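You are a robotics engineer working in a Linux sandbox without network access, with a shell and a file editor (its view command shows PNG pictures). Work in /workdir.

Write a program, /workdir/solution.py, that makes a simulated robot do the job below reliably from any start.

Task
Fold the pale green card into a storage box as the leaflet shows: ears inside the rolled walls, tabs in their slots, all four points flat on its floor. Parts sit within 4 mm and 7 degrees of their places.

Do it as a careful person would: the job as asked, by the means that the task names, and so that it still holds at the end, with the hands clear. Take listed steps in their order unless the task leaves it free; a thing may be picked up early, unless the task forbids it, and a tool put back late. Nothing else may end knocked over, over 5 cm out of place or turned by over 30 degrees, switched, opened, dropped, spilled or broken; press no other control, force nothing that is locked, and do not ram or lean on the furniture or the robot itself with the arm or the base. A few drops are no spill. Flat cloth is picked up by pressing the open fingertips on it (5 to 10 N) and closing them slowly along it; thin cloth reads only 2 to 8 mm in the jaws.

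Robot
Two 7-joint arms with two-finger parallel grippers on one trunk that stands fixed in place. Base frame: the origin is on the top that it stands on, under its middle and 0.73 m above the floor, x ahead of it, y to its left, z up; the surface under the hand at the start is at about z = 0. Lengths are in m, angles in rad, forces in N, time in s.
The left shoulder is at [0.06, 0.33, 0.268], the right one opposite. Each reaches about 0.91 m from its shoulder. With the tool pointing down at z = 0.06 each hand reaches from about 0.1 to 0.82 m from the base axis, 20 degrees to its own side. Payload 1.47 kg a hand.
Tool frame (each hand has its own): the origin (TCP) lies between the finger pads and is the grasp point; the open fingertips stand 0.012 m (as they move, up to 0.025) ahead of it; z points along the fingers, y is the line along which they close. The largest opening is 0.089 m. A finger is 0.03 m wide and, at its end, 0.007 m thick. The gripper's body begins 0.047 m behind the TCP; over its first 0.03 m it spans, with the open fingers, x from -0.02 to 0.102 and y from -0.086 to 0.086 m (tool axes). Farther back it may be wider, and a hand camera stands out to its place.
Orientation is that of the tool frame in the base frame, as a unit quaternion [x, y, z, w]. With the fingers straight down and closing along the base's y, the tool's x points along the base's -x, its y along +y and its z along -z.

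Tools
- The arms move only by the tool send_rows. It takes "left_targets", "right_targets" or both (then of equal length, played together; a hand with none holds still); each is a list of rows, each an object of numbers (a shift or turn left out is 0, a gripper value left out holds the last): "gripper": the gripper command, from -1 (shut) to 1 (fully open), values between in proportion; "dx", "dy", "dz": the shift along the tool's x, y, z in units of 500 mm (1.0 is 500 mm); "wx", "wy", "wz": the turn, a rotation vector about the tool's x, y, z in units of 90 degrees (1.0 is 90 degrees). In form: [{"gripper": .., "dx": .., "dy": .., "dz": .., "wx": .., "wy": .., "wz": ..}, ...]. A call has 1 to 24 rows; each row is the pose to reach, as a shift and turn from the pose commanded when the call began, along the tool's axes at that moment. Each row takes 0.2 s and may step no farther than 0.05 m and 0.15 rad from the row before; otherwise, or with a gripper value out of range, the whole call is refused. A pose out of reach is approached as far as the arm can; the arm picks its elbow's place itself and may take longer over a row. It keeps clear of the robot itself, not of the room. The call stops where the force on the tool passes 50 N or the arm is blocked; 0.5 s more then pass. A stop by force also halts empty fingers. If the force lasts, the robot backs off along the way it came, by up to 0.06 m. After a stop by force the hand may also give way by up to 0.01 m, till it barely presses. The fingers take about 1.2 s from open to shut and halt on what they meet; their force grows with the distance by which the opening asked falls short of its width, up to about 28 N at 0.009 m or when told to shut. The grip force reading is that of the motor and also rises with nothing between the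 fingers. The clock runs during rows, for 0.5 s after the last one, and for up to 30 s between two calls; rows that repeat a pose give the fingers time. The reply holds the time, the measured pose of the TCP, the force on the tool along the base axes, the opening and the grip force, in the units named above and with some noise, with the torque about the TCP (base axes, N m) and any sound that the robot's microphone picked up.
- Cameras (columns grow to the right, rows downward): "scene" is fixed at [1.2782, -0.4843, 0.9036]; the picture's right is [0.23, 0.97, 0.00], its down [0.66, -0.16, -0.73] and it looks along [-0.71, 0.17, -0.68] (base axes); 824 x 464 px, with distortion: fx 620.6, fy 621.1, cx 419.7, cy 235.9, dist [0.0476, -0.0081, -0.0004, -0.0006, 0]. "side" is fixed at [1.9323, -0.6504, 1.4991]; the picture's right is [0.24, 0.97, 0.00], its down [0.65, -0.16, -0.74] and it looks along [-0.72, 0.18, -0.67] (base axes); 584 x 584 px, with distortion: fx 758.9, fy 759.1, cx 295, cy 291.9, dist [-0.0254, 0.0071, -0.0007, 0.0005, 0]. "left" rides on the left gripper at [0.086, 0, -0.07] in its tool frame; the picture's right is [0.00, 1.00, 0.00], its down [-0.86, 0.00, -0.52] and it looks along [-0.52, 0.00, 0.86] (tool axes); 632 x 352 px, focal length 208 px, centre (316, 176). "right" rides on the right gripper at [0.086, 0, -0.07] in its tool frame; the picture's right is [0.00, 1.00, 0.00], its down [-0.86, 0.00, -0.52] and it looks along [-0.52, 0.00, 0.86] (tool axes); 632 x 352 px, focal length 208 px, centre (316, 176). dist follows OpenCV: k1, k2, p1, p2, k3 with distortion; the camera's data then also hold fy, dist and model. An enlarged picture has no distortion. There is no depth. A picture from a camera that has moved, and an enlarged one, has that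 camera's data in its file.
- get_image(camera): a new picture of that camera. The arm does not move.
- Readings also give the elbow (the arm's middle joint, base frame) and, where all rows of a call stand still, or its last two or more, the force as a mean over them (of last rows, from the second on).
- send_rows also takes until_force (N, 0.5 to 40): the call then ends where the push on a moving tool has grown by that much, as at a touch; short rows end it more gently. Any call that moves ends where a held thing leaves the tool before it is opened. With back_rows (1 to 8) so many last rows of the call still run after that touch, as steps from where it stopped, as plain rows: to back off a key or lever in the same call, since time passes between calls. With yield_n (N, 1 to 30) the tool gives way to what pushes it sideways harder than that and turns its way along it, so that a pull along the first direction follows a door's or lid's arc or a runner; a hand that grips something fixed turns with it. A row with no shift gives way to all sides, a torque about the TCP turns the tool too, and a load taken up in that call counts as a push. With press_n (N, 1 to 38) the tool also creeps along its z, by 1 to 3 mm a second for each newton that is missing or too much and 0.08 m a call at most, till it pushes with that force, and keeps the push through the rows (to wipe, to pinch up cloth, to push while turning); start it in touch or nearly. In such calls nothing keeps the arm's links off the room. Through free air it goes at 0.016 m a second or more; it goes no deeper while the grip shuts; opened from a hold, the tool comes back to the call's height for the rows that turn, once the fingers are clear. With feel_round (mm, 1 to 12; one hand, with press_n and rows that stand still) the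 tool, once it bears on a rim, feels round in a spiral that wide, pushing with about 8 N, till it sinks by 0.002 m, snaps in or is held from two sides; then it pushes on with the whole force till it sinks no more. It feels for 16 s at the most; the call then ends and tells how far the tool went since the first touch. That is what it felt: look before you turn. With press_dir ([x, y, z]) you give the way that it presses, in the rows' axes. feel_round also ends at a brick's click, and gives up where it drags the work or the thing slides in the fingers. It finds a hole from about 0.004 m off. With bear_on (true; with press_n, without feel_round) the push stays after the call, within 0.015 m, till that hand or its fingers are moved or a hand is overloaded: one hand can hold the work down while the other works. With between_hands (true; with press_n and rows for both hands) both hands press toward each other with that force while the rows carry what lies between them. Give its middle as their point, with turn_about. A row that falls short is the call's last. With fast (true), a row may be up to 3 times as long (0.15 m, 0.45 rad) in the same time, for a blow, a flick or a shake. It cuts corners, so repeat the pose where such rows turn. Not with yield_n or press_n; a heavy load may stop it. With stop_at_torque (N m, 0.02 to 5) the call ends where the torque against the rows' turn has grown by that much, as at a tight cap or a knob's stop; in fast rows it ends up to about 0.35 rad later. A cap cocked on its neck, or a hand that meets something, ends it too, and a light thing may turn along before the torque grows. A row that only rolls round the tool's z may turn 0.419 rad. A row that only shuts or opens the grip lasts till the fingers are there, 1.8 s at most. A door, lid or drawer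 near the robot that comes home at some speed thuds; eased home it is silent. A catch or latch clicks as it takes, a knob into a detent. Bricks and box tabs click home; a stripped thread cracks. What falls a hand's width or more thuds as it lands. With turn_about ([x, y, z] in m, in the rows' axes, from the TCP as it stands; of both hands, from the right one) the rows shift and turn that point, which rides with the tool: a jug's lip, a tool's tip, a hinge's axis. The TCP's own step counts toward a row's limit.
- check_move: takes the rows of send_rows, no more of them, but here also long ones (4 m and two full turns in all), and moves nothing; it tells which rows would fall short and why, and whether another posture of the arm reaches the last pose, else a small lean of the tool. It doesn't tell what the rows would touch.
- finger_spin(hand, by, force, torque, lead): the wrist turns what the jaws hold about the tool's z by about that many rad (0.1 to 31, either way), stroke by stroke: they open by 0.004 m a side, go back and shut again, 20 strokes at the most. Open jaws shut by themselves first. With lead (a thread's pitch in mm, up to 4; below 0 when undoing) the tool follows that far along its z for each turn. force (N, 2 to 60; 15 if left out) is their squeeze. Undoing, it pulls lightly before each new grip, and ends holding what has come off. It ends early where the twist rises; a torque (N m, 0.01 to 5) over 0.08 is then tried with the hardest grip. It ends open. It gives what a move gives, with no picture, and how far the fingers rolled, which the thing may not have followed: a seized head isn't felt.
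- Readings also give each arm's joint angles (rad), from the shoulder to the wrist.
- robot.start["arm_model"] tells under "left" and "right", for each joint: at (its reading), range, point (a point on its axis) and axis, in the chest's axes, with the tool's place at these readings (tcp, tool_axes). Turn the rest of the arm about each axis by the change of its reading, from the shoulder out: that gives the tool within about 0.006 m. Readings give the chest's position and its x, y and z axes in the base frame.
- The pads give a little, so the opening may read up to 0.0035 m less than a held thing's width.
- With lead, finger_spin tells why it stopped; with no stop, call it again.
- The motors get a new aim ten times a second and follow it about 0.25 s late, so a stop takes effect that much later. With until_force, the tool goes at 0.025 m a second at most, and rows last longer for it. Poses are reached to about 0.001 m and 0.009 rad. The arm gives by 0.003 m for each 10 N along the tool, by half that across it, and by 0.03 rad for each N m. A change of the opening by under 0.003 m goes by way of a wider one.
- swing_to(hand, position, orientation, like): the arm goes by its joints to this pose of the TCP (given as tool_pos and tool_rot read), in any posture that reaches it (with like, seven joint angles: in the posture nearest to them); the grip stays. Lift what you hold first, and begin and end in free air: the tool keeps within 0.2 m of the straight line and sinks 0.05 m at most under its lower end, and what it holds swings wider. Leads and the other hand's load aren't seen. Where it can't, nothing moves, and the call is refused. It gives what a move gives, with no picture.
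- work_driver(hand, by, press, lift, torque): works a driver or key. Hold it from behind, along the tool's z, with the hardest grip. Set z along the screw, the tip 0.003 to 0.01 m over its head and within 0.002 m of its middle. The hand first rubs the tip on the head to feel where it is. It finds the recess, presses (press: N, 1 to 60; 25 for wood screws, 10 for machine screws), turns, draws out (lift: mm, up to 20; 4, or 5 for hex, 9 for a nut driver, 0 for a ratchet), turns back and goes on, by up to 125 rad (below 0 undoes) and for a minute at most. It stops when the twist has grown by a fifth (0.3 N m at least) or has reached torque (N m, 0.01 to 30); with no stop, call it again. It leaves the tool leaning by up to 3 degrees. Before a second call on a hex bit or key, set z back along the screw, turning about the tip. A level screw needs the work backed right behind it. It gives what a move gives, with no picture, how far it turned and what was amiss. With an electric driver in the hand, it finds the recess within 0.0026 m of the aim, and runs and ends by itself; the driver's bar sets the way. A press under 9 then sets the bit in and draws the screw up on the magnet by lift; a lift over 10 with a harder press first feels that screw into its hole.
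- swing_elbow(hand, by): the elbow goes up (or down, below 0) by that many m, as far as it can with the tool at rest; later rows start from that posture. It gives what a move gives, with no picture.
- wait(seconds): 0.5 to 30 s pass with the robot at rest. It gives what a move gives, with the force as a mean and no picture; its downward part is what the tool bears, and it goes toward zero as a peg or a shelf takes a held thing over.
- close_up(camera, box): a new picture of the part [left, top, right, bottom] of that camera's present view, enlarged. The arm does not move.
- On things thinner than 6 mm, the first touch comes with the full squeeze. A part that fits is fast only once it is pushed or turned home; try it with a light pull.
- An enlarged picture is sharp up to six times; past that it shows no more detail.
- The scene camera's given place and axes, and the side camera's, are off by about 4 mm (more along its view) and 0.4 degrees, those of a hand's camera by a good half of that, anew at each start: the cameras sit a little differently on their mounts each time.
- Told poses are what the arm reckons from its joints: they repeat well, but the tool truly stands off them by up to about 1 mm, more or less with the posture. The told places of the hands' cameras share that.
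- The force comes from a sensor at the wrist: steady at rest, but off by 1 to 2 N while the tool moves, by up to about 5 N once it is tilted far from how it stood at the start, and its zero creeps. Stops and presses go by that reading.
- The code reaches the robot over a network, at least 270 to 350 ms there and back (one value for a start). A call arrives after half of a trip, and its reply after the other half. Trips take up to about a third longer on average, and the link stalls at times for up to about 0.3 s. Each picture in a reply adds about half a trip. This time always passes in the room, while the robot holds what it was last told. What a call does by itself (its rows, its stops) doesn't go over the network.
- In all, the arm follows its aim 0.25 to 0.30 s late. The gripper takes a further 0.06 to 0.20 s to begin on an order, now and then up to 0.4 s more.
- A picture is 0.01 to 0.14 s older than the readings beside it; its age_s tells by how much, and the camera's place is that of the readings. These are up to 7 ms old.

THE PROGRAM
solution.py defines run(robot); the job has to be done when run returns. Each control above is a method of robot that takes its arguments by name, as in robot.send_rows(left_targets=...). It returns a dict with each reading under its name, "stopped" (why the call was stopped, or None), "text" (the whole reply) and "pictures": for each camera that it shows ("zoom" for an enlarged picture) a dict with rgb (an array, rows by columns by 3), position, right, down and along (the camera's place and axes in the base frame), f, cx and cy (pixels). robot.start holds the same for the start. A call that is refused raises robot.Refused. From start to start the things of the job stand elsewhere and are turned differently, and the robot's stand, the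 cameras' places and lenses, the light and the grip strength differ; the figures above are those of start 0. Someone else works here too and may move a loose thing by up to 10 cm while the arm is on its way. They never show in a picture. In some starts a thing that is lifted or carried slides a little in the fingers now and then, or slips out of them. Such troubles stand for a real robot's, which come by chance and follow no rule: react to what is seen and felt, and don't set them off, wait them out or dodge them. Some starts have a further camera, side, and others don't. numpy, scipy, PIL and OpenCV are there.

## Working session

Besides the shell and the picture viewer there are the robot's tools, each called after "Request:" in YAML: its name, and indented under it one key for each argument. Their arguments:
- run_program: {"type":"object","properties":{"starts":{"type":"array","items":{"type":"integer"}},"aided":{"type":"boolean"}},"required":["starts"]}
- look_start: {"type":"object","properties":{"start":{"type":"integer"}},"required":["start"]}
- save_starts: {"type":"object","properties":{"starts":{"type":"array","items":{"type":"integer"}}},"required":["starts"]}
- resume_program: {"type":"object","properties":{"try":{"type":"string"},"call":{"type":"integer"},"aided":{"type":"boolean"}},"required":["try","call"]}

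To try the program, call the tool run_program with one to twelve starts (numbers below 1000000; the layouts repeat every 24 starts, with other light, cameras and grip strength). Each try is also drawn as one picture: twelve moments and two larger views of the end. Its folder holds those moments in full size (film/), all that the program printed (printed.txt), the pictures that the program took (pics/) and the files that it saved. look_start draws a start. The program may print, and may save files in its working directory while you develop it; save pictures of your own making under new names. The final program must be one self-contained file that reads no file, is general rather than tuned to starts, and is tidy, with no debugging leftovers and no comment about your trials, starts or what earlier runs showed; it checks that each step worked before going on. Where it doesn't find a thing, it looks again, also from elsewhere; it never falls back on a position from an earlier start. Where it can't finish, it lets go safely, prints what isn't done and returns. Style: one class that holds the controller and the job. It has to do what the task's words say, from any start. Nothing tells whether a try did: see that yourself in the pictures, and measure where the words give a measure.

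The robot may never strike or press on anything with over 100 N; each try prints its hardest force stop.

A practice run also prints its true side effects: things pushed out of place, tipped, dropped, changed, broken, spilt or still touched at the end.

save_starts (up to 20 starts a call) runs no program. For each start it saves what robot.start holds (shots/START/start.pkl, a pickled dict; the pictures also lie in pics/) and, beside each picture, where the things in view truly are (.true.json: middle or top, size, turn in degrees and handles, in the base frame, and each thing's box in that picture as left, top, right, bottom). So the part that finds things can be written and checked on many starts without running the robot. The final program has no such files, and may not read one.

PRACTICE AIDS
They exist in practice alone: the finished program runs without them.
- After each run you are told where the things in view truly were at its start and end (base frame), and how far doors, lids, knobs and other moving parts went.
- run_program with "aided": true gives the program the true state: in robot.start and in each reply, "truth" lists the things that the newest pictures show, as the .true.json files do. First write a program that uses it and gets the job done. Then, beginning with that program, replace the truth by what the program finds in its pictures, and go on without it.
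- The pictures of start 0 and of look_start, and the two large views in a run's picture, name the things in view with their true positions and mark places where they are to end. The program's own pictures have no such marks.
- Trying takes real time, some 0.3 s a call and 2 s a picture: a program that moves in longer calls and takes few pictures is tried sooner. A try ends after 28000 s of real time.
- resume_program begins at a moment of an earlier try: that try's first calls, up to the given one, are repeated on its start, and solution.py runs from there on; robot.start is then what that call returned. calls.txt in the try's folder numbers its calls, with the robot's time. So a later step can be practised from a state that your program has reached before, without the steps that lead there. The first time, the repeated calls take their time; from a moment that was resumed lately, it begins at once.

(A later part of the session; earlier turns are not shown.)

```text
truly, parts that move: pale green storage box back wall turns from 90 (shut) to 0 (open) degrees: -0 at the start, -0.3 to 90.2 on the way, 89.4 at the end; pale green storage box back rim turns from 90 (shut) to 0 (open) degrees: -0 at the start, -0.1 to 95.9 on the way, 92.9 at the end; pale green storage box left near ear turns from 90 (shut) to 0 (open) degrees: -0 at the start, -0 to 145.1 on the way, 89.4 at the end; pale green storage box back inner wall turns from 90 (shut) to 0 (open) degrees: -0 at the start, -0.1 to 118.5 on the way, 86.2 at the end; pale green storage box left wall turns from 90 (shut) to 0 (open) degrees: -0 at the start, -0.4 to 92.3 on the way, 89 at the end; pale green storage box left rim turns from 90 (shut) to 0 (open) degrees: -0 at the start, -0.1 to 97.4 on the way, 90.5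 at the end; pale green storage box right far ear turns from 90 (shut) to 0 (open) degrees: -0 at the start, -0 to 145.1 on the way, 89.4 at the end; pale green storage box back point turns from -90 (shut) to 0 (open) degrees: -0 at the start, -123.6 to 89.8 on the way, -88.2 at the end
{'layout': 1}
The box is folded: all four walls stand and their tabs have clicked home.
END 507 l:89,90,89,?,89,? r:89,93,86,?,89,89 b:89,93,86,? f:89,93,86,? [88. 88. 88. 88.]

start 51: the program ran to its end; ended at 1160 s after 540 calls; force stops 0; side effects: none; picture: runs/058_start51/film.png
truly, at the start (base frame, m): pale green storage box middle [0.519, -0.34, 0.01], turned 178.0 degrees; storage box leaflet middle [0.339, -0.511, 0.142], turned 133.0 degrees; pale green storage box right far ear middle [0.438, -0.41, 0.01], turned to -0.0 degrees (shut 90.0, open 0.0); pale green storage box right point middle [0.346, -0.335, 0.01], turned to -0.0 degrees (shut -90.0, open 0.0); pale green storage box right inner wall middle [0.386, -0.336, 0.01], turned to -0.0 degrees (shut 90.0, open 0.0); pale green storage box front point middle [0.524, -0.166, 0.01], turned to -0.0 degrees (shut -90.0, open 0.0); storage box board middle [0.459, -0.397, 0.005], turned 133.0 degrees; pale green storage box right rim middle [0.412, -0.337, 0.01], turned to -0.0 degrees (shut 90.0, open 0.0); pale green storage box right wall middle [0.439, -0.338, 0.01], turned to -0.0 degrees (shut 90.0, open 0.0); pale green storage box back point middle [0.514, -0.514, 0.01], turned to -0.0 degrees (shut -90.0, open 0.0); pale green storage box back inner wall middle [0.516, -0.474, 0.01], turned to -0.0 degrees (shut 90.0, open 0.0); pale green storage box back rim middle [0.516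, -0.448, 0.01], turned to -0.0 degrees (shut 90.0, open 0.0); pale green storage box front inner wall middle [0.523, -0.206, 0.01], turned to -0.0 degrees (shut 90.0, open 0.0); pale green storage box back wall middle [0.517, -0.42, 0.01], turned to -0.0 degrees (shut 90.0, open 0.0); pale green storage box front rim middle [0.522, -0.233, 0.01], turned to -0.0 degrees (shut 90.0, open 0.0); pale green storage box right near ear middle [0.442, -0.266, 0.01], turned to -0.0 degrees (shut 90.0, open 0.0)
truly, at the end (base frame, m): pale green storage box middle [0.452, -0.249, 0.01], turned -94.0 degrees; pale green storage box back rim middle [0.505, -0.252, 0.06], turned to 92.3 degrees (shut 90.0, open 0.0); pale green storage box left rim middle [0.455, -0.195, 0.06], turned to 91.8 degrees (shut 90.0, open 0.0); pale green storage box right rim middle [0.449, -0.302, 0.06], turned to 92.1 degrees (shut 90.0, open 0.0); pale green storage box front rim middle [0.399, -0.246, 0.06], turned to 91.3 degrees (shut 90.0, open 0.0); pale green storage box back inner wall middle [0.502, -0.252, 0.036], turned to 86.9 degrees (shut 90.0, open 0.0); pale green storage box left inner wall middle [0.455, -0.198, 0.036], turned to 87.4 degrees (shut 90.0, open 0.0); pale green storage box right inner wall middle [0.449, -0.299, 0.036], turned to 87.1 degrees (shut 90.0, open 0.0); pale green storage box front inner wall middle [0.402, -0.246, 0.036], turned to 87.9 degrees (shut 90.0, open 0.0); pale green storage box back wall middle [0.507, -0.252, 0.035], turned to 89.4 degrees (shut 90.0, open 0.0); pale green storage box left wall middle [0.456, -0.193, 0.035], turned to 88.7 degrees (shut 90.0, open 0.0); pale green storage box right wall middle [0.449, -0.304, 0.035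], turned to 88.7 degrees (shut 90.0, open 0.0); pale green storage box front wall middle [0.397, -0.245, 0.035], turned to 89.4 degrees (shut 90.0, open 0.0); pale green storage box left near ear middle [0.507, -0.216, 0.035], turned to 89.4 degrees (shut 90.0, open 0.0); pale green storage box right far ear middle [0.503, -0.288, 0.035], turned to 89.4 degrees (shut 90.0, open 0.0); pale green storage box left far ear middle [0.402, -0.209, 0.035], turned to 89.4 degrees (shut 90.0, open 0.0)
truly, parts that move: pale green storage box right far ear turns from 90 (shut) to 0 (open) degrees: -0 at the start, -0 to 151.6 on the way, 89.4 at the end; pale green storage box right point turns from -90 (shut) to 0 (open) degrees: -0 at the start, -122.8 to 89.4 on the way, -87.4 at the end; pale green storage box right inner wall turns from 90 (shut) to 0 (open) degrees: -0 at the start, -0 to 97.8 on the way, 87.1 at the end; pale green storage box front point turns from -90 (shut) to 0 (open) degrees: -0 at the start, -124.4 to 89.6 on the way, -88.1 at the end; pale green storage box right rim turns from 90 (shut) to 0 (open) degrees: -0 at the start, -0.1 to 97.3 on the way, 92.1 at the end; pale green storage box right wall turns from 90 (shut) to 0 (open) degrees: -0 at the start, -0.3 to 92.2 on the way, 88.7 at the end; pale green storage box back point turns from -90 (shut) to 0 (open) degrees: -0 at the start, -122.5 to 89.6 on the way, -88.2 at the end; pale green storage box back inner wall turns from 90 (shut) to 0 (open) degrees: -0 at the start, -0 to 120.7 on the way, 86.9 at the end
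{'layout': 3}
The box is folded: all four walls stand and their tabs have clicked home.
END 540 l:89,92,87,?,89,89 r:89,92,87,?,?,89 b:89,92,87,? f:89,91,88,? [88. 88. 88. 88.]

start 53: the program ran to its end; ended at 1096 s after 524 calls; force stops 0; side effects: none; picture: runs/058_start53/film.png
truly, at the start (base frame, m): pale green storage box middle [0.525, -0.328, 0.01], turned 179.0 degrees; storage box leaflet middle [0.347, -0.502, 0.142], turned 134.0 degrees; pale green storage box right far ear middle [0.444, -0.399, 0.01], turned to -0.0 degrees (shut 90.0, open 0.0); pale green storage box back inner wall middle [0.523, -0.462, 0.01], turned to -0.0 degrees (shut 90.0, open 0.0); pale green storage box back point middle [0.523, -0.502, 0.01], turned to -0.0 degrees (shut -90.0, open 0.0); pale green storage box back rim middle [0.523, -0.436, 0.01], turned to -0.0 degrees (shut 90.0, open 0.0); pale green storage box back wall middle [0.524, -0.408, 0.01], turned to -0.0 degrees (shut 90.0, open 0.0); storage box board middle [0.466, -0.386, 0.005], turned 134.0 degrees; pale green storage box right wall middle [0.445, -0.327, 0.01], turned to -0.0 degrees (shut 90.0, open 0.0); pale green storage box right rim middle [0.417, -0.327, 0.01], turned to -0.0 degrees (shut 90.0, open 0.0); pale green storage box right inner wall middle [0.391, -0.326, 0.01], turned to -0.0 degrees (shut 90.0, open 0.0); pale green storage box left near ear middle [0.603, -0.401, 0.01], turned to -0.0 degrees (shut 90.0, open 0.0); pale green storage box right point middle [0.351, -0.326, 0.01], turned to -0.0 degrees (shut -90.0, open 0.0); pale green storage box front point middle [0.527, -0.154, 0.01], turned to -0.0 degrees (shut -90.0, open 0.0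); pale green storage box front inner wall middle [0.526, -0.194, 0.01], turned to -0.0 degrees (shut 90.0, open 0.0); pale green storage box left wall middle [0.605, -0.329, 0.01], turned to -0.0 degrees (shut 90.0, open 0.0)
truly, at the end (base frame, m): pale green storage box middle [0.457, -0.235, 0.01], turned -92.0 degrees; pale green storage box back rim middle [0.51, -0.237, 0.06], turned to 93.0 degrees (shut 90.0, open 0.0); pale green storage box right rim middle [0.455, -0.288, 0.06], turned to 92.0 degrees (shut 90.0, open 0.0); pale green storage box left rim middle [0.459, -0.181, 0.06], turned to 92.0 degrees (shut 90.0, open 0.0); pale green storage box front rim middle [0.404, -0.233, 0.06], turned to 92.5 degrees (shut 90.0, open 0.0); pale green storage box back inner wall middle [0.507, -0.237, 0.036], turned to 86.2 degrees (shut 90.0, open 0.0); pale green storage box left inner wall middle [0.459, -0.185, 0.036], turned to 87.1 degrees (shut 90.0, open 0.0); pale green storage box right inner wall middle [0.455, -0.285, 0.036], turned to 87.1 degrees (shut 90.0, open 0.0); pale green storage box front inner wall middle [0.407, -0.233, 0.036], turned to 86.6 degrees (shut 90.0, open 0.0); pale green storage box back wall middle [0.512, -0.237, 0.035], turned to 89.4 degrees (shut 90.0, open 0.0); pale green storage box left wall middle [0.459, -0.179, 0.035], turned to 88.9 degrees (shut 90.0, open 0.0); pale green storage box right wall middle [0.455, -0.29, 0.035], turned to 89.8 degrees (shut 90.0, open 0.0); pale green storage box front wall middle [0.402, -0.233, 0.035], turned to 89.4 degrees (shut 90.0, open 0.0); pale green storage box left near ear middle [0.511, -0.201, 0.035], turned to 89.4 degrees (shut 90.0, open 0.0); pale green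 storage box right far ear middle [0.508, -0.272, 0.034], turned to 89.4 degrees (shut 90.0, open 0.0); pale green storage box left far ear middle [0.405, -0.197, 0.035], turned to 89.4 degrees (shut 90.0, open 0.0)
truly, parts that move: pale green storage box right far ear turns from 90 (shut) to 0 (open) degrees: -0 at the start, -0 to 152 on the way, 89.4 at the end; pale green storage box back inner wall turns from 90 (shut) to 0 (open) degrees: -0 at the start, -0.1 to 128.4 on the way, 86.2 at the end; pale green storage box back point turns from -90 (shut) to 0 (open) degrees: -0 at the start, -123.6 to 89.5 on the way, -88.2 at the end; pale green storage box back rim turns from 90 (shut) to 0 (open) degrees: -0 at the start, -0.1 to 95.4 on the way, 93 at the end; pale green storage box back wall turns from 90 (shut) to 0 (open) degrees: -0 at the start, -0.3 to 90.5 on the way, 89.4 at the end; pale green storage box right wall turns from 90 (shut) to 0 (open) degrees: -0 at the start, -0.3 to 92.2 on the way, 89.8 at the end; pale green storage box right rim turns from 90 (shut) to 0 (open) degrees: -0 at the start, -0.1 to 97.6 on the way, 92 at the end; pale green storage box right inner wall turns from 90 (shut) to 0 (open) degrees: -0 at the start, -0 to 101.8 on the way, 87.1 at the end
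{'layout': 5}
The box is folded: all four walls stand and their tabs have clicked home.
END 524 l:89,92,87,?,89,89 r:90,92,87,?,?,89 b:89,93,86,? f:89,92,87,? [88. 88. 88. 88.]

start 54: the program ran to its end; ended at 271 s after 116 calls; force stops 0; side effects: none; picture: runs/058_start54/film.png
truly, at the start (base frame, m): pale green storage box middle [0.514, -0.325, 0.01], turned -177.0 degrees; storage box leaflet middle [0.348, -0.511, 0.142], turned 138.0 degrees; pale green storage box front point middle [0.504, -0.152, 0.01], turned to -0.0 degrees (shut -90.0, open 0.0); pale green storage box front inner wall middle [0.506, -0.192, 0.01], turned to -0.0 degrees (shut 90.0, open 0.0); pale green storage box front rim middle [0.508, -0.218, 0.01], turned to -0.0 degrees (shut 90.0, open 0.0); pale green storage box right near ear middle [0.43, -0.258, 0.01], turned to -0.0 degrees (shut 90.0, open 0.0); pale green storage box right far ear middle [0.439, -0.402, 0.01], turned to -0.0 degrees (shut 90.0, open 0.0); pale green storage box front wall middle [0.509, -0.245, 0.01], turned to -0.0 degrees (shut 90.0, open 0.0); pale green storage box back point middle [0.524, -0.499, 0.01], turned to -0.0 degrees (shut -90.0, open 0.0); pale green storage box back inner wall middle [0.521, -0.459, 0.01], turned to -0.0 degrees (shut 90.0, open 0.0); storage box board middle [0.459, -0.387, 0.005], turned 138.0 degrees; pale green storage box back rim middle [0.52, -0.433, 0.01], turned to -0.0 degrees (shut 90.0, open 0.0); pale green storage box right point middle [0.34, -0.335, 0.01], turned to -0.0 degrees (shut -90.0, open 0.0); pale green storage box right inner wall middle [0.38, -0.333, 0.01], turned to -0.0 degrees (shut 90.0, open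 0.0); pale green storage box back wall middle [0.518, -0.405, 0.01], turned to -0.0 degrees (shut 90.0, open 0.0); pale green storage box right rim middle [0.406, -0.332, 0.01], turned to -0.0 degrees (shut 90.0, open 0.0)
truly, at the end (base frame, m): pale green storage box middle [0.56, -0.219, 0.01], turned -178.0 degrees; pale green storage box right inner wall middle [0.426, -0.224, 0.01], turned to -0.2 degrees (shut 90.0, open 0.0); pale green storage box right rim middle [0.453, -0.223, 0.01], turned to -0.2 degrees (shut 90.0, open 0.0); pale green storage box right point middle [0.386, -0.226, 0.01], turned to 0.2 degrees (shut -90.0, open 0.0); pale green storage box right wall middle [0.48, -0.222, 0.01], turned to 0.1 degrees (shut 90.0, open 0.0); pale green storage box right near ear middle [0.478, -0.15, 0.01], turned to 0.1 degrees (shut 90.0, open 0.0); pale green storage box right far ear middle [0.484, -0.294, 0.01], turned to 0.1 degrees (shut 90.0, open 0.0); pale green storage box front wall middle [0.557, -0.139, 0.01], turned to 0.0 degrees (shut 90.0, open 0.0); pale green storage box back wall middle [0.563, -0.299, 0.01], turned to -0.0 degrees (shut 90.0, open 0.0); pale green storage box front rim middle [0.556, -0.112, 0.01], turned to -0.0 degrees (shut 90.0, open 0.0); pale green storage box back rim middle [0.564, -0.326, 0.01], turned to 0.0 degrees (shut 90.0, open 0.0); storage box board middle [0.459, -0.387, 0.005], turned 138.0 degrees; pale green storage box front inner wall middle [0.555, -0.085, 0.01], turned to 0.2 degrees (shut 90.0, open 0.0); pale green storage box back inner wall middle [0.565, -0.353, 0.01], turned to 0.0 degrees (shut 90.0, open 0.0); pale green storage box left wall middle [0.64, -0.216, 0.01], turned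 to 0.0 degrees (shut 90.0, open 0.0); pale green storage box front point middle [0.553, -0.045, 0.01], turned to -0.0 degrees (shut -90.0, open 0.0)
truly, parts that move: pale green storage box front point turns from -90 (shut) to 0 (open) degrees: -0 at the start, -0 to -0 on the way, -0 at the end; pale green storage box front inner wall turns from 90 (shut) to 0 (open) degrees: -0 at the start, -0 to 0.3 on the way, 0.2 at the end; pale green storage box front rim turns from 90 (shut) to 0 (open) degrees: -0 at the start, -0.2 to -0 on the way, -0 at the end; pale green storage box right near ear turns from 90 (shut) to 0 (open) degrees: -0 at the start, -0 to 0.1 on the way, 0.1 at the end; pale green storage box right far ear turns from 90 (shut) to 0 (open) degrees: -0 at the start, -0 to 0.1 on the way, 0.1 at the end; pale green storage box front wall turns from 90 (shut) to 0 (open) degrees: -0 at the start, -0.1 to 0.1 on the way, 0 at the end; pale green storage box back point turns from -90 (shut) to 0 (open) degrees: -0 at the start, -0 to -0 on the way, 0 at the end; pale green storage box back inner wall turns from 90 (shut) to 0 (open) degrees: -0 at the start, -0 to -0 on the way, 0 at the end
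{'layout': 6}
[107] !! look: the right arm fell short of its aim (out of reach)
[107] !! fold_flap: the right arm fell short of its aim (out of reach)
Trouble: the right arm fell short of its aim (out of reach)
[108] !! look: the right arm fell short of its aim (out of reach)
Trouble: the right arm fell short of its aim (out of reach)
[109] !! look: the right arm fell short of its aim (out of reach)
Trouble: the right arm fell short of its aim (out of reach)
[110] !! look: the right arm fell short of its aim (out of reach)
Trouble: the right arm fell short of its aim (out of reach)
[111] !! look: the right arm fell short of its aim (out of reach)
Trouble: the right arm fell short of its aim (out of reach)
[112] !! look: the right arm fell short of its aim (out of reach)
Trouble: the right arm fell short of its aim (out of reach)
[113] !! look: the right arm fell short of its aim (out of reach)
Trouble: the right arm fell short of its aim (out of reach)
[114] !! look: the right arm fell short of its aim (out of reach)
Trouble: the right arm fell short of its aim (out of reach)
Not done: eared wall, eared wall, plain wall, plain wall
END 116  [0. 0. 0. 0.]

start 28: the program ran to its end; ended at 471 s after 230 calls; force stops 0; side effects: storage left point is still touched; picture: runs/058_start28/film.png
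truly, at the start (base frame, m): pale green storage box middle [0.4, 0.457, 0.01], turned -93.0 degrees; pale green storage box left wall middle [0.405, 0.537, 0.01], turned to -0.0 degrees (shut 90.0, open 0.0); pale green storage box left rim middle [0.406, 0.565, 0.01], turned to -0.0 degrees (shut 90.0, open 0.0); pale green storage box left near ear middle [0.477, 0.533, 0.01], turned to -0.0 degrees (shut 90.0, open 0.0); pale green storage box left inner wall middle [0.408, 0.591, 0.01], turned to -0.0 degrees (shut 90.0, open 0.0); pale green storage box left far ear middle [0.333, 0.541, 0.01], turned to -0.0 degrees (shut 90.0, open 0.0); pale green storage box back wall middle [0.48, 0.453, 0.01], turned to -0.0 degrees (shut 90.0, open 0.0); pale green storage box front wall middle [0.32, 0.462, 0.01], turned to -0.0 degrees (shut 90.0, open 0.0); pale green storage box back rim middle [0.507, 0.451, 0.01], turned to -0.0 degrees (shut 90.0, open 0.0); pale green storage box left point middle [0.41, 0.631, 0.01], turned to -0.0 degrees (shut -90.0, open 0.0); storage box leaflet middle [0.565, 0.272, 0.142], turned -138.0 degrees; pale green storage box front rim middle [0.293, 0.464, 0.01], turned to -0.0 degrees (shut 90.0, open 0.0); pale green storage box right wall middle [0.395, 0.377, 0.01], turned to -0.0 degrees (shut 90.0, open 0.0); pale green storage box back inner wall middle [0.534, 0.45, 0.01], turned to -0.0 degrees (shut 90.0, open 0.0); storage box board middle [0.455, 0.396, 0.005], turned -138.0 degrees; pale green storage box right far ear middle [0.467, 0.374, 0.01], turned to -0.0 degrees (shut 90.0, open 0.0)
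truly, at the end (base frame, m): pale green storage box middle [0.375, 0.39, 0.068], turned -95.0 degrees; pale green storage box left point middle [0.379, 0.424, 0.206], turned to 56.0 degrees (shut -90.0, open 0.0); pale green storage box left inner wall middle [0.378, 0.404, 0.177], turned to -61.6 degrees (shut 90.0, open 0.0); pale green storage box left rim middle [0.376, 0.385, 0.161], turned to -29.2 degrees (shut 90.0, open 0.0); pale green storage box left wall middle [0.377, 0.399, 0.138], turned to 60.6 degrees (shut 90.0, open 0.0); pale green storage box left near ear middle [0.431, 0.381, 0.126], turned to 81.2 degrees (shut 90.0, open 0.0); pale green storage box left far ear middle [0.321, 0.387, 0.128], turned to 84.5 degrees (shut 90.0, open 0.0); pale green storage box back wall middle [0.455, 0.386, 0.066], turned to -1.0 degrees (shut 90.0, open 0.0); pale green storage box front wall middle [0.295, 0.394, 0.07], turned to 0.8 degrees (shut 90.0, open 0.0); pale green storage box back rim middle [0.482, 0.385, 0.065], turned to -0.4 degrees (shut 90.0, open 0.0); pale green storage box front rim middle [0.267, 0.395, 0.071], turned to -0.0 degrees (shut 90.0, open 0.0); pale green storage box back inner wall middle [0.508, 0.385, 0.065], turned to -0.3 degrees (shut 90.0, open 0.0); pale green storage box front inner wall middle [0.241, 0.396, 0.071], turned to -0.0 degrees (shut 90.0, open 0.0); pale green storage box right wall middle [0.371, 0.341, 0.015], turned to 56.8 degrees (shut 90.0, open 0.0); storage box board middle [0.455, 0.395, 0.005], turned -138.0 degrees; pale green storage box right far ear middle [0.443, 0.338, 0.014], turned to 0.7 degrees (shut 90.0, open 0.0)
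truly, parts that move: pale green storage box left wall turns from 90 (shut) to 0 (open) degrees: -0 at the start, -0.1 to 92.3 on the way, 60.6 at the end; pale green storage box left rim turns from 90 (shut) to 0 (open) degrees: -0 at the start, -140 to 29.7 on the way, -29.2 at the end; pale green storage box left near ear turns from 90 (shut) to 0 (open) degrees: -0 at the start, -0 to 143.1 on the way, 81.2 at the end; pale green storage box left inner wall turns from 90 (shut) to 0 (open) degrees: -0 at the start, -128.5 to 16.2 on the way, -61.6 at the end; pale green storage box left far ear turns from 90 (shut) to 0 (open) degrees: -0 at the start, -0 to 148.4 on the way, 84.5 at the end; pale green storage box back wall turns from 90 (shut) to 0 (open) degrees: -0 at the start, -1.7 to 1.1 on the way, -1 at the end; pale green storage box front wall turns from 90 (shut) to 0 (open) degrees: -0 at the start, -0 to 1.6 on the way, 0.8 at the end; pale green storage box back rim turns from 90 (shut) to 0 (open) degrees: -0 at the start, -0.5 to -0 on the way, -0.4 at the end
{'layout': 4}
[85] !! crease_flap: SLIP a
[85] !! fold_flap: SLIP a
Trouble: SLIP a
[137] !! crease_flap: the left arm fell short of its aim (out of reach)
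[137] !! fold_flap: the left arm fell short of its aim (out of reach)
Trouble: the left arm fell short of its aim (out of reach)
Trouble: the left arm fell short of its aim (out of reach)
[176] !! crease_flap: the left arm fell short of its aim (out of reach)
[176] !! fold_flap: the left arm fell short of its aim (out of reach)
Trouble: the left arm fell short of its aim (out of reach)
[193] !! look: the card was not found again
Trouble: the card was not found again
[205] !! look: the card was not found again
Trouble: the card was not found again
[217] !! look: the card was not found again
Trouble: the card was not found again
[229] !! look: the card was not found again
Trouble: the card was not found again
Not done: eared wall, eared wall, plain wall, plain wall
END 230 l:61,-29,-62,56,81,84 r:57,?,?,?,?,1 tilt 64 [89.  0.  0.  0.]

start 34: the program ran to its end; ended at 439 s after 204 calls; force stops 1, the hardest at 52 N; side effects: storage left point is still touched; picture: runs/058_start34/film.png
truly, at the start (base frame, m): pale green storage box middle [0.385, 0.438, 0.01], turned -91.0 degrees; pale green storage box back wall middle [0.465, 0.437, 0.01], turned to -0.0 degrees (shut 90.0, open 0.0); pale green storage box left wall middle [0.386, 0.518, 0.01], turned to -0.0 degrees (shut 90.0, open 0.0); pale green storage box left near ear middle [0.458, 0.516, 0.01], turned to -0.0 degrees (shut 90.0, open 0.0); pale green storage box back rim middle [0.492, 0.436, 0.01], turned to -0.0 degrees (shut 90.0, open 0.0); pale green storage box left rim middle [0.386, 0.545, 0.01], turned to -0.0 degrees (shut 90.0, open 0.0); pale green storage box right wall middle [0.384, 0.358, 0.01], turned to -0.0 degrees (shut 90.0, open 0.0); storage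 box board middle [0.442, 0.379, 0.005], turned -136.0 degrees; pale green storage box front wall middle [0.305, 0.439, 0.01], turned to -0.0 degrees (shut 90.0, open 0.0); pale green storage box right far ear middle [0.456, 0.357, 0.01], turned to -0.0 degrees (shut 90.0, open 0.0); pale green storage box back inner wall middle [0.519, 0.436, 0.01], turned to -0.0 degrees (shut 90.0, open 0.0); pale green storage box left far ear middle [0.314, 0.518, 0.01], turned to -0.0 degrees (shut 90.0, open 0.0); pale green storage box left inner wall middle [0.386, 0.571, 0.01], turned to -0.0 degrees (shut 90.0, open 0.0); storage box leaflet middle [0.558, 0.26, 0.142], turned -136.0 degrees; pale green storage box right rim middle [0.383, 0.33, 0.01], turned to -0.0 degrees (shut 90.0, open 0.0); pale green storage box front rim middle [0.277, 0.439, 0.01], turned to -0.0 degrees (shut 90.0, open 0.0)
truly, at the end (base frame, m): pale green storage box middle [0.398, 0.411, 0.067], turned -91.0 degrees; pale green storage box left point middle [0.399, 0.433, 0.213], turned to 29.4 degrees (shut -90.0, open 0.0); pale green storage box left inner wall middle [0.399, 0.421, 0.176], turned to -56.3 degrees (shut 90.0, open 0.0); pale green storage box left rim middle [0.398, 0.411, 0.153], turned to -11.4 degrees (shut 90.0, open 0.0); pale green storage box left wall middle [0.399, 0.427, 0.131], turned to 74.1 degrees (shut 90.0, open 0.0); pale green storage box left near ear middle [0.454, 0.412, 0.119], turned to 82.1 degrees (shut 90.0, open 0.0); pale green storage box left far ear middle [0.344, 0.414, 0.118], turned to 84.2 degrees (shut 90.0, open 0.0); pale green storage box back wall middle [0.479, 0.41, 0.066], turned to -1.1 degrees (shut 90.0, open 0.0); pale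 green storage box front wall middle [0.318, 0.412, 0.067], turned to 0.6 degrees (shut 90.0, open 0.0); pale green storage box back rim middle [0.506, 0.41, 0.066], turned to -0.3 degrees (shut 90.0, open 0.0); pale green storage box front rim middle [0.291, 0.412, 0.067], turned to -0.0 degrees (shut 90.0, open 0.0); pale green storage box front inner wall middle [0.265, 0.413, 0.067], turned to -0.0 degrees (shut 90.0, open 0.0); pale green storage box back inner wall middle [0.532, 0.41, 0.066], turned to -0.1 degrees (shut 90.0, open 0.0); pale green storage box right wall middle [0.397, 0.354, 0.017], turned to 42.8 degrees (shut 90.0, open 0.0); storage box board middle [0.442, 0.378, 0.005], turned -136.0 degrees; pale green storage box right far ear middle [0.469, 0.354, 0.017], turned to 0.5 degrees (shut 90.0, open 0.0)
truly, parts that move: pale green storage box back wall turns from 90 (shut) to 0 (open) degrees: -0 at the start, -1.6 to 0.6 on the way, -1.1 at the end; pale green storage box left wall turns from 90 (shut) to 0 (open) degrees: -0 at the start, -0.3 to 92.3 on the way, 74.1 at the end; pale green storage box left near ear turns from 90 (shut) to 0 (open) degrees: -0 at the start, -0 to 144.1 on the way, 82.1 at the end; pale green storage box back rim turns from 90 (shut) to 0 (open) degrees: -0 at the start, -0.3 to 0.1 on the way, -0.3 at the end; pale green storage box left rim turns from 90 (shut) to 0 (open) degrees: -0 at the start, -37.2 to 34.2 on the way, -11.4 at the end; pale green storage box right wall turns from 90 (shut) to 0 (open) degrees: -0 at the start, -0 to 43 on the way, 42.8 at the end; pale green storage box front wall turns from 90 (shut) to 0 (open) degrees: -0 at the start, -0 to 0.8 on the way, 0.6 at the end; pale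 green storage box right far ear turns from 90 (shut) to 0 (open) degrees: -0 at the start, -0 to 0.5 on the way, 0.5 at the end
{'layout': 10}
[86] !! crease_flap: SLIP c
[86] !! fold_flap: SLIP c
Trouble: SLIP c
[126] !! crease_flap: the left arm fell short of its aim (stopped in row 20 (left hand): the force on the tool passed its limit at 52 N (the readings are from after the stop); the commanded pose is now the measured one)
[126] !! fold_flap: the left arm fell short of its aim (stopped in row 20 (left hand): the force on the tool passed its limit at 52 N (the readings are from after the stop); the commanded pose is now the measured one)
Trouble: the left arm fell short of its aim (stopped in row 20 (left hand): the force on the tool passed its limit at 52 N (the readings are from after the stop); the commanded pose is now the measured one)
[143] !! look: the card was not found again
Trouble: the card was not found again
[155] !! look: the card was not found again
Trouble: the card was not found again
[167] !! look: the card was not found again
Trouble: the card was not found again
[179] !! look: the card was not found again
Trouble: the card was not found again
[191] !! look: the card was not found again
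Trouble: the card was not found again
[203] !! look: the card was not found again
Trouble: the card was not found again
Not done: eared wall, eared wall, plain wall, plain wall
END 204 l:74,-11,-56,29,82,84 r:43,?,?,?,?,0 b:-1,0,0,? tilt 54 [89.  0.  0.  0.]

start 36: the program ran to its end; ended at 1201 s after 574 calls; force stops 0; side effects: none; picture: runs/058_start36/film.png
truly, at the start (base frame, m): pale green storage box middle [0.526, -0.318, 0.01], turned -179.0 degrees; storage box leaflet middle [0.354, -0.498, 0.142], turned 136.0 degrees; pale green storage box front point middle [0.523, -0.145, 0.01], turned to -0.0 degrees (shut -90.0, open 0.0); pale green storage box front inner wall middle [0.524, -0.185, 0.01], turned to -0.0 degrees (shut 90.0, open 0.0); pale green storage box front rim middle [0.524, -0.211, 0.01], turned to -0.0 degrees (shut 90.0, open 0.0); pale green storage box right near ear middle [0.446, -0.248, 0.01], turned to -0.0 degrees (shut 90.0, open 0.0); pale green storage box front wall middle [0.525, -0.238, 0.01], turned to -0.0 degrees (shut 90.0, open 0.0); pale green storage box left far ear middle [0.604, -0.245, 0.01], turned to -0.0 degrees (shut 90.0, open 0.0); pale green storage box right far ear middle [0.449, -0.392, 0.01], turned to -0.0 degrees (shut 90.0, open 0.0); pale green storage box back point middle [0.53, -0.492, 0.01], turned to -0.0 degrees (shut -90.0, open 0.0); pale green storage box right wall middle [0.446, -0.32, 0.01], turned to -0.0 degrees (shut 90.0, open 0.0); pale green storage box back inner wall middle [0.529, -0.452, 0.01], turned to -0.0 degrees (shut 90.0, open 0.0); pale green storage box right rim middle [0.419, -0.321, 0.01], turned to -0.0 degrees (shut 90.0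, open 0.0); storage box board middle [0.469, -0.378, 0.005], turned 136.0 degrees; pale green storage box back rim middle [0.529, -0.426, 0.01], turned to -0.0 degrees (shut 90.0, open 0.0); pale green storage box right inner wall middle [0.393, -0.321, 0.01], turned to -0.0 degrees (shut 90.0, open 0.0)
truly, at the end (base frame, m): pale green storage box middle [0.453, -0.225, 0.01], turned -90.0 degrees; pale green storage box back rim middle [0.506, -0.225, 0.06], turned to 92.2 degrees (shut 90.0, open 0.0); pale green storage box left rim middle [0.453, -0.171, 0.06], turned to 92.6 degrees (shut 90.0, open 0.0); pale green storage box right rim middle [0.453, -0.279, 0.06], turned to 92.2 degrees (shut 90.0, open 0.0); pale green storage box front rim middle [0.4, -0.225, 0.06], turned to 91.7 degrees (shut 90.0, open 0.0); pale green storage box back inner wall middle [0.503, -0.225, 0.036], turned to 86.9 degrees (shut 90.0, open 0.0); pale green storage box left inner wall middle [0.453, -0.175, 0.036], turned to 86.6 degrees (shut 90.0, open 0.0); pale green storage box right inner wall middle [0.453, -0.276, 0.036], turned to 87.0 degrees (shut 90.0, open 0.0); pale green storage box front inner wall middle [0.403, -0.225, 0.036], turned to 87.5 degrees (shut 90.0, open 0.0); pale green storage box back wall middle [0.508, -0.225, 0.035], turned to 89.4 degrees (shut 90.0, open 0.0); pale green storage box left wall middle [0.453, -0.17, 0.035], turned to 88.7 degrees (shut 90.0, open 0.0); pale green storage box right wall middle [0.453, -0.281, 0.035], turned to 88.7 degrees (shut 90.0, open 0.0); pale green storage box front wall middle [0.398, -0.225, 0.035], turned to 89.4 degrees (shut 90.0, open 0.0); pale green storage box left near ear middle [0.506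, -0.189, 0.035], turned to 89.4 degrees (shut 90.0, open 0.0); pale green storage box right far ear middle [0.506, -0.262, 0.035], turned to 89.4 degrees (shut 90.0, open 0.0); pale green storage box left far ear middle [0.4, -0.189, 0.035], turned to 89.4 degrees (shut 90.0, open 0.0)
truly, parts that move: pale green storage box front point turns from -90 (shut) to 0 (open) degrees: -0 at the start, -116.3 to 90 on the way, -88.1 at the end; pale green storage box front inner wall turns from 90 (shut) to 0 (open) degrees: -0 at the start, -1.8 to 106.9 on the way, 87.5 at the end; pale green storage box front rim turns from 90 (shut) to 0 (open) degrees: -0 at the start, -0.1 to 95.3 on the way, 91.7 at the end; pale green storage box right near ear turns from 90 (shut) to 0 (open) degrees: -0 at the start, -0.1 to 144.1 on the way, 89.4 at the end; pale green storage box front wall turns from 90 (shut) to 0 (open) degrees: -0 at the start, -0.3 to 90.5 on the way, 89.4 at the end; pale green storage box left far ear turns from 90 (shut) to 0 (open) degrees: -0 at the start, -0 to 145.7 on the way, 89.4 at the end; pale green storage box right far ear turns from 90 (shut) to 0 (open) degrees: -0 at the start, -0 to 141.7 on the way, 89.4 at the end; pale green storage box back point turns from -90 (shut) to 0 (open) degrees: -0 at the start, -123.3 to 89.8 on the way, -88.2 at the end
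{'layout': 12}
[103] !! crease_flap: SLIP e
[103] !! fold_flap: SLIP e
Trouble: SLIP e
[276] !! crease_flap: SLIP f
[276] !! fold_flap: SLIP f
Trouble: SLIP f
[363] !! crease_flap: SLIP a
[363] !! fold_flap: SLIP a
Trouble: SLIP a
[506] !! crease_flap: SLIP b
[506] !! fold_flap: SLIP b
Trouble: SLIP b
The box is folded: all four walls stand and their tabs have clicked home.
END 574 l:89,93,87,?,89,89 r:89,92,87,?,?,89 b:89,92,87,? f:89,92,88,? [88. 88. 88. 88.]

start 38: the program ran to its end; ended at 1313 s after 645 calls; force stops 0; side effects: none; picture: runs/058_start38/film.png
truly, at the start (base frame, m): pale green storage box middle [0.529, -0.314, 0.01], turned -178.0 degrees; pale green storage box front point middle [0.524, -0.14, 0.01], turned to -0.0 degrees (shut -90.0, open 0.0); storage box leaflet middle [0.358, -0.495, 0.142], turned 137.0 degrees; pale green storage box front inner wall middle [0.525, -0.18, 0.01], turned to -0.0 degrees (shut 90.0, open 0.0); pale green storage box front rim middle [0.526, -0.206, 0.01], turned to -0.0 degrees (shut 90.0, open 0.0); pale green storage box right near ear middle [0.448, -0.244, 0.01], turned to -0.0 degrees (shut 90.0, open 0.0); pale green storage box front wall middle [0.527, -0.234, 0.01], turned to -0.0 degrees (shut 90.0, open 0.0); pale green storage box left far ear middle [0.606, -0.24, 0.01], turned to -0.0 degrees (shut 90.0, open 0.0); pale green storage box right wall middle [0.449, -0.316, 0.01], turned to -0.0 degrees (shut 90.0, open 0.0); pale green storage box right rim middle [0.422, -0.317, 0.01], turned to -0.0 degrees (shut 90.0, open 0.0); pale green storage box right inner wall middle [0.396, -0.318, 0.01], turned to -0.0 degrees (shut 90.0, open 0.0); pale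 green storage box right far ear middle [0.452, -0.388, 0.01], turned to -0.0 degrees (shut 90.0, open 0.0); pale green storage box right point middle [0.355, -0.319, 0.01], turned to -0.0 degrees (shut -90.0, open 0.0); storage box board middle [0.472, -0.374, 0.005], turned 137.0 degrees; pale green storage box left wall middle [0.609, -0.312, 0.01], turned to -0.0 degrees (shut 90.0, open 0.0); pale green storage box back inner wall middle [0.533, -0.448, 0.01], turned to -0.0 degrees (shut 90.0, open 0.0)
truly, at the end (base frame, m): pale green storage box middle [0.458, -0.225, 0.01], turned -90.0 degrees; pale green storage box back rim middle [0.511, -0.226, 0.06], turned to 92.8 degrees (shut 90.0, open 0.0); pale green storage box left rim middle [0.458, -0.172, 0.06], turned to 91.7 degrees (shut 90.0, open 0.0); pale green storage box right rim middle [0.458, -0.279, 0.06], turned to 93.0 degrees (shut 90.0, open 0.0); pale green storage box front rim middle [0.405, -0.225, 0.06], turned to 91.7 degrees (shut 90.0, open 0.0); pale green storage box back inner wall middle [0.508, -0.226, 0.036], turned to 86.4 degrees (shut 90.0, open 0.0); pale green storage box left inner wall middle [0.458, -0.175, 0.036], turned to 87.5 degrees (shut 90.0, open 0.0); pale green storage box right inner wall middle [0.458, -0.276, 0.036], turned to 86.2 degrees (shut 90.0, open 0.0); pale green storage box front inner wall middle [0.408, -0.225, 0.036], turned to 87.5 degrees (shut 90.0, open 0.0); pale green storage box back wall middle [0.513, -0.226, 0.035], turned to 89.4 degrees (shut 90.0, open 0.0); pale green storage box left wall middle [0.458, -0.17, 0.035], turned to 88.8 degrees (shut 90.0, open 0.0); pale green storage box right wall middle [0.458, -0.281,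 0.035], turned to 88.8 degrees (shut 90.0, open 0.0); pale green storage box front wall middle [0.403, -0.225, 0.035], turned to 89.4 degrees (shut 90.0, open 0.0); pale green storage box left near ear middle [0.511, -0.19, 0.035], turned to 89.4 degrees (shut 90.0, open 0.0); pale green storage box right far ear middle [0.51, -0.262, 0.035], turned to 89.4 degrees (shut 90.0, open 0.0); pale green storage box left far ear middle [0.405, -0.189, 0.035], turned to 89.4 degrees (shut 90.0, open 0.0)
truly, parts that move: pale green storage box front point turns from -90 (shut) to 0 (open) degrees: -0 at the start, -118 to 167.9 on the way, -88.1 at the end; pale green storage box front inner wall turns from 90 (shut) to 0 (open) degrees: -0 at the start, -0 to 129.9 on the way, 87.5 at the end; pale green storage box front rim turns from 90 (shut) to 0 (open) degrees: -0 at the start, -0.8 to 96.3 on the way, 91.7 at the end; pale green storage box right near ear turns from 90 (shut) to 0 (open) degrees: -0 at the start, -0 to 145.5 on the way, 89.4 at the end; pale green storage box front wall turns from 90 (shut) to 0 (open) degrees: -0 at the start, -0.3 to 90.5 on the way, 89.4 at the end; pale green storage box left far ear turns from 90 (shut) to 0 (open) degrees: -0 at the start, -0 to 147.5 on the way, 89.4 at the end; pale green storage box right wall turns from 90 (shut) to 0 (open) degrees: -0 at the start, -0.3 to 92.3 on the way, 88.8 at the end; pale green storage box right rim turns from 90 (shut) to 0 (open) degrees: -0 at the start, -0.2 to 98.3 on the way, 93 at the end
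{'layout': 14}
[118] !! crease_flap: SLIP d
[118] !! fold_flap: SLIP d
Trouble: SLIP d
[289] !! crease_flap: SLIP c
[289] !! fold_flap: SLIP c
Trouble: SLIP c
[412] !! crease_flap: SLIP b
[412] !! fold_flap: SLIP b
Trouble: SLIP b
[552] !! crease_flap: SLIP a
[552] !! fold_flap: SLIP a
Trouble: SLIP a
The box is folded: all four walls stand and their tabs have clicked home.
END 645 l:89,92,88,?,89,89 r:89,93,86,?,?,89 b:89,93,86,? f:89,92,88,? [88. 88. 88. 88.]
```

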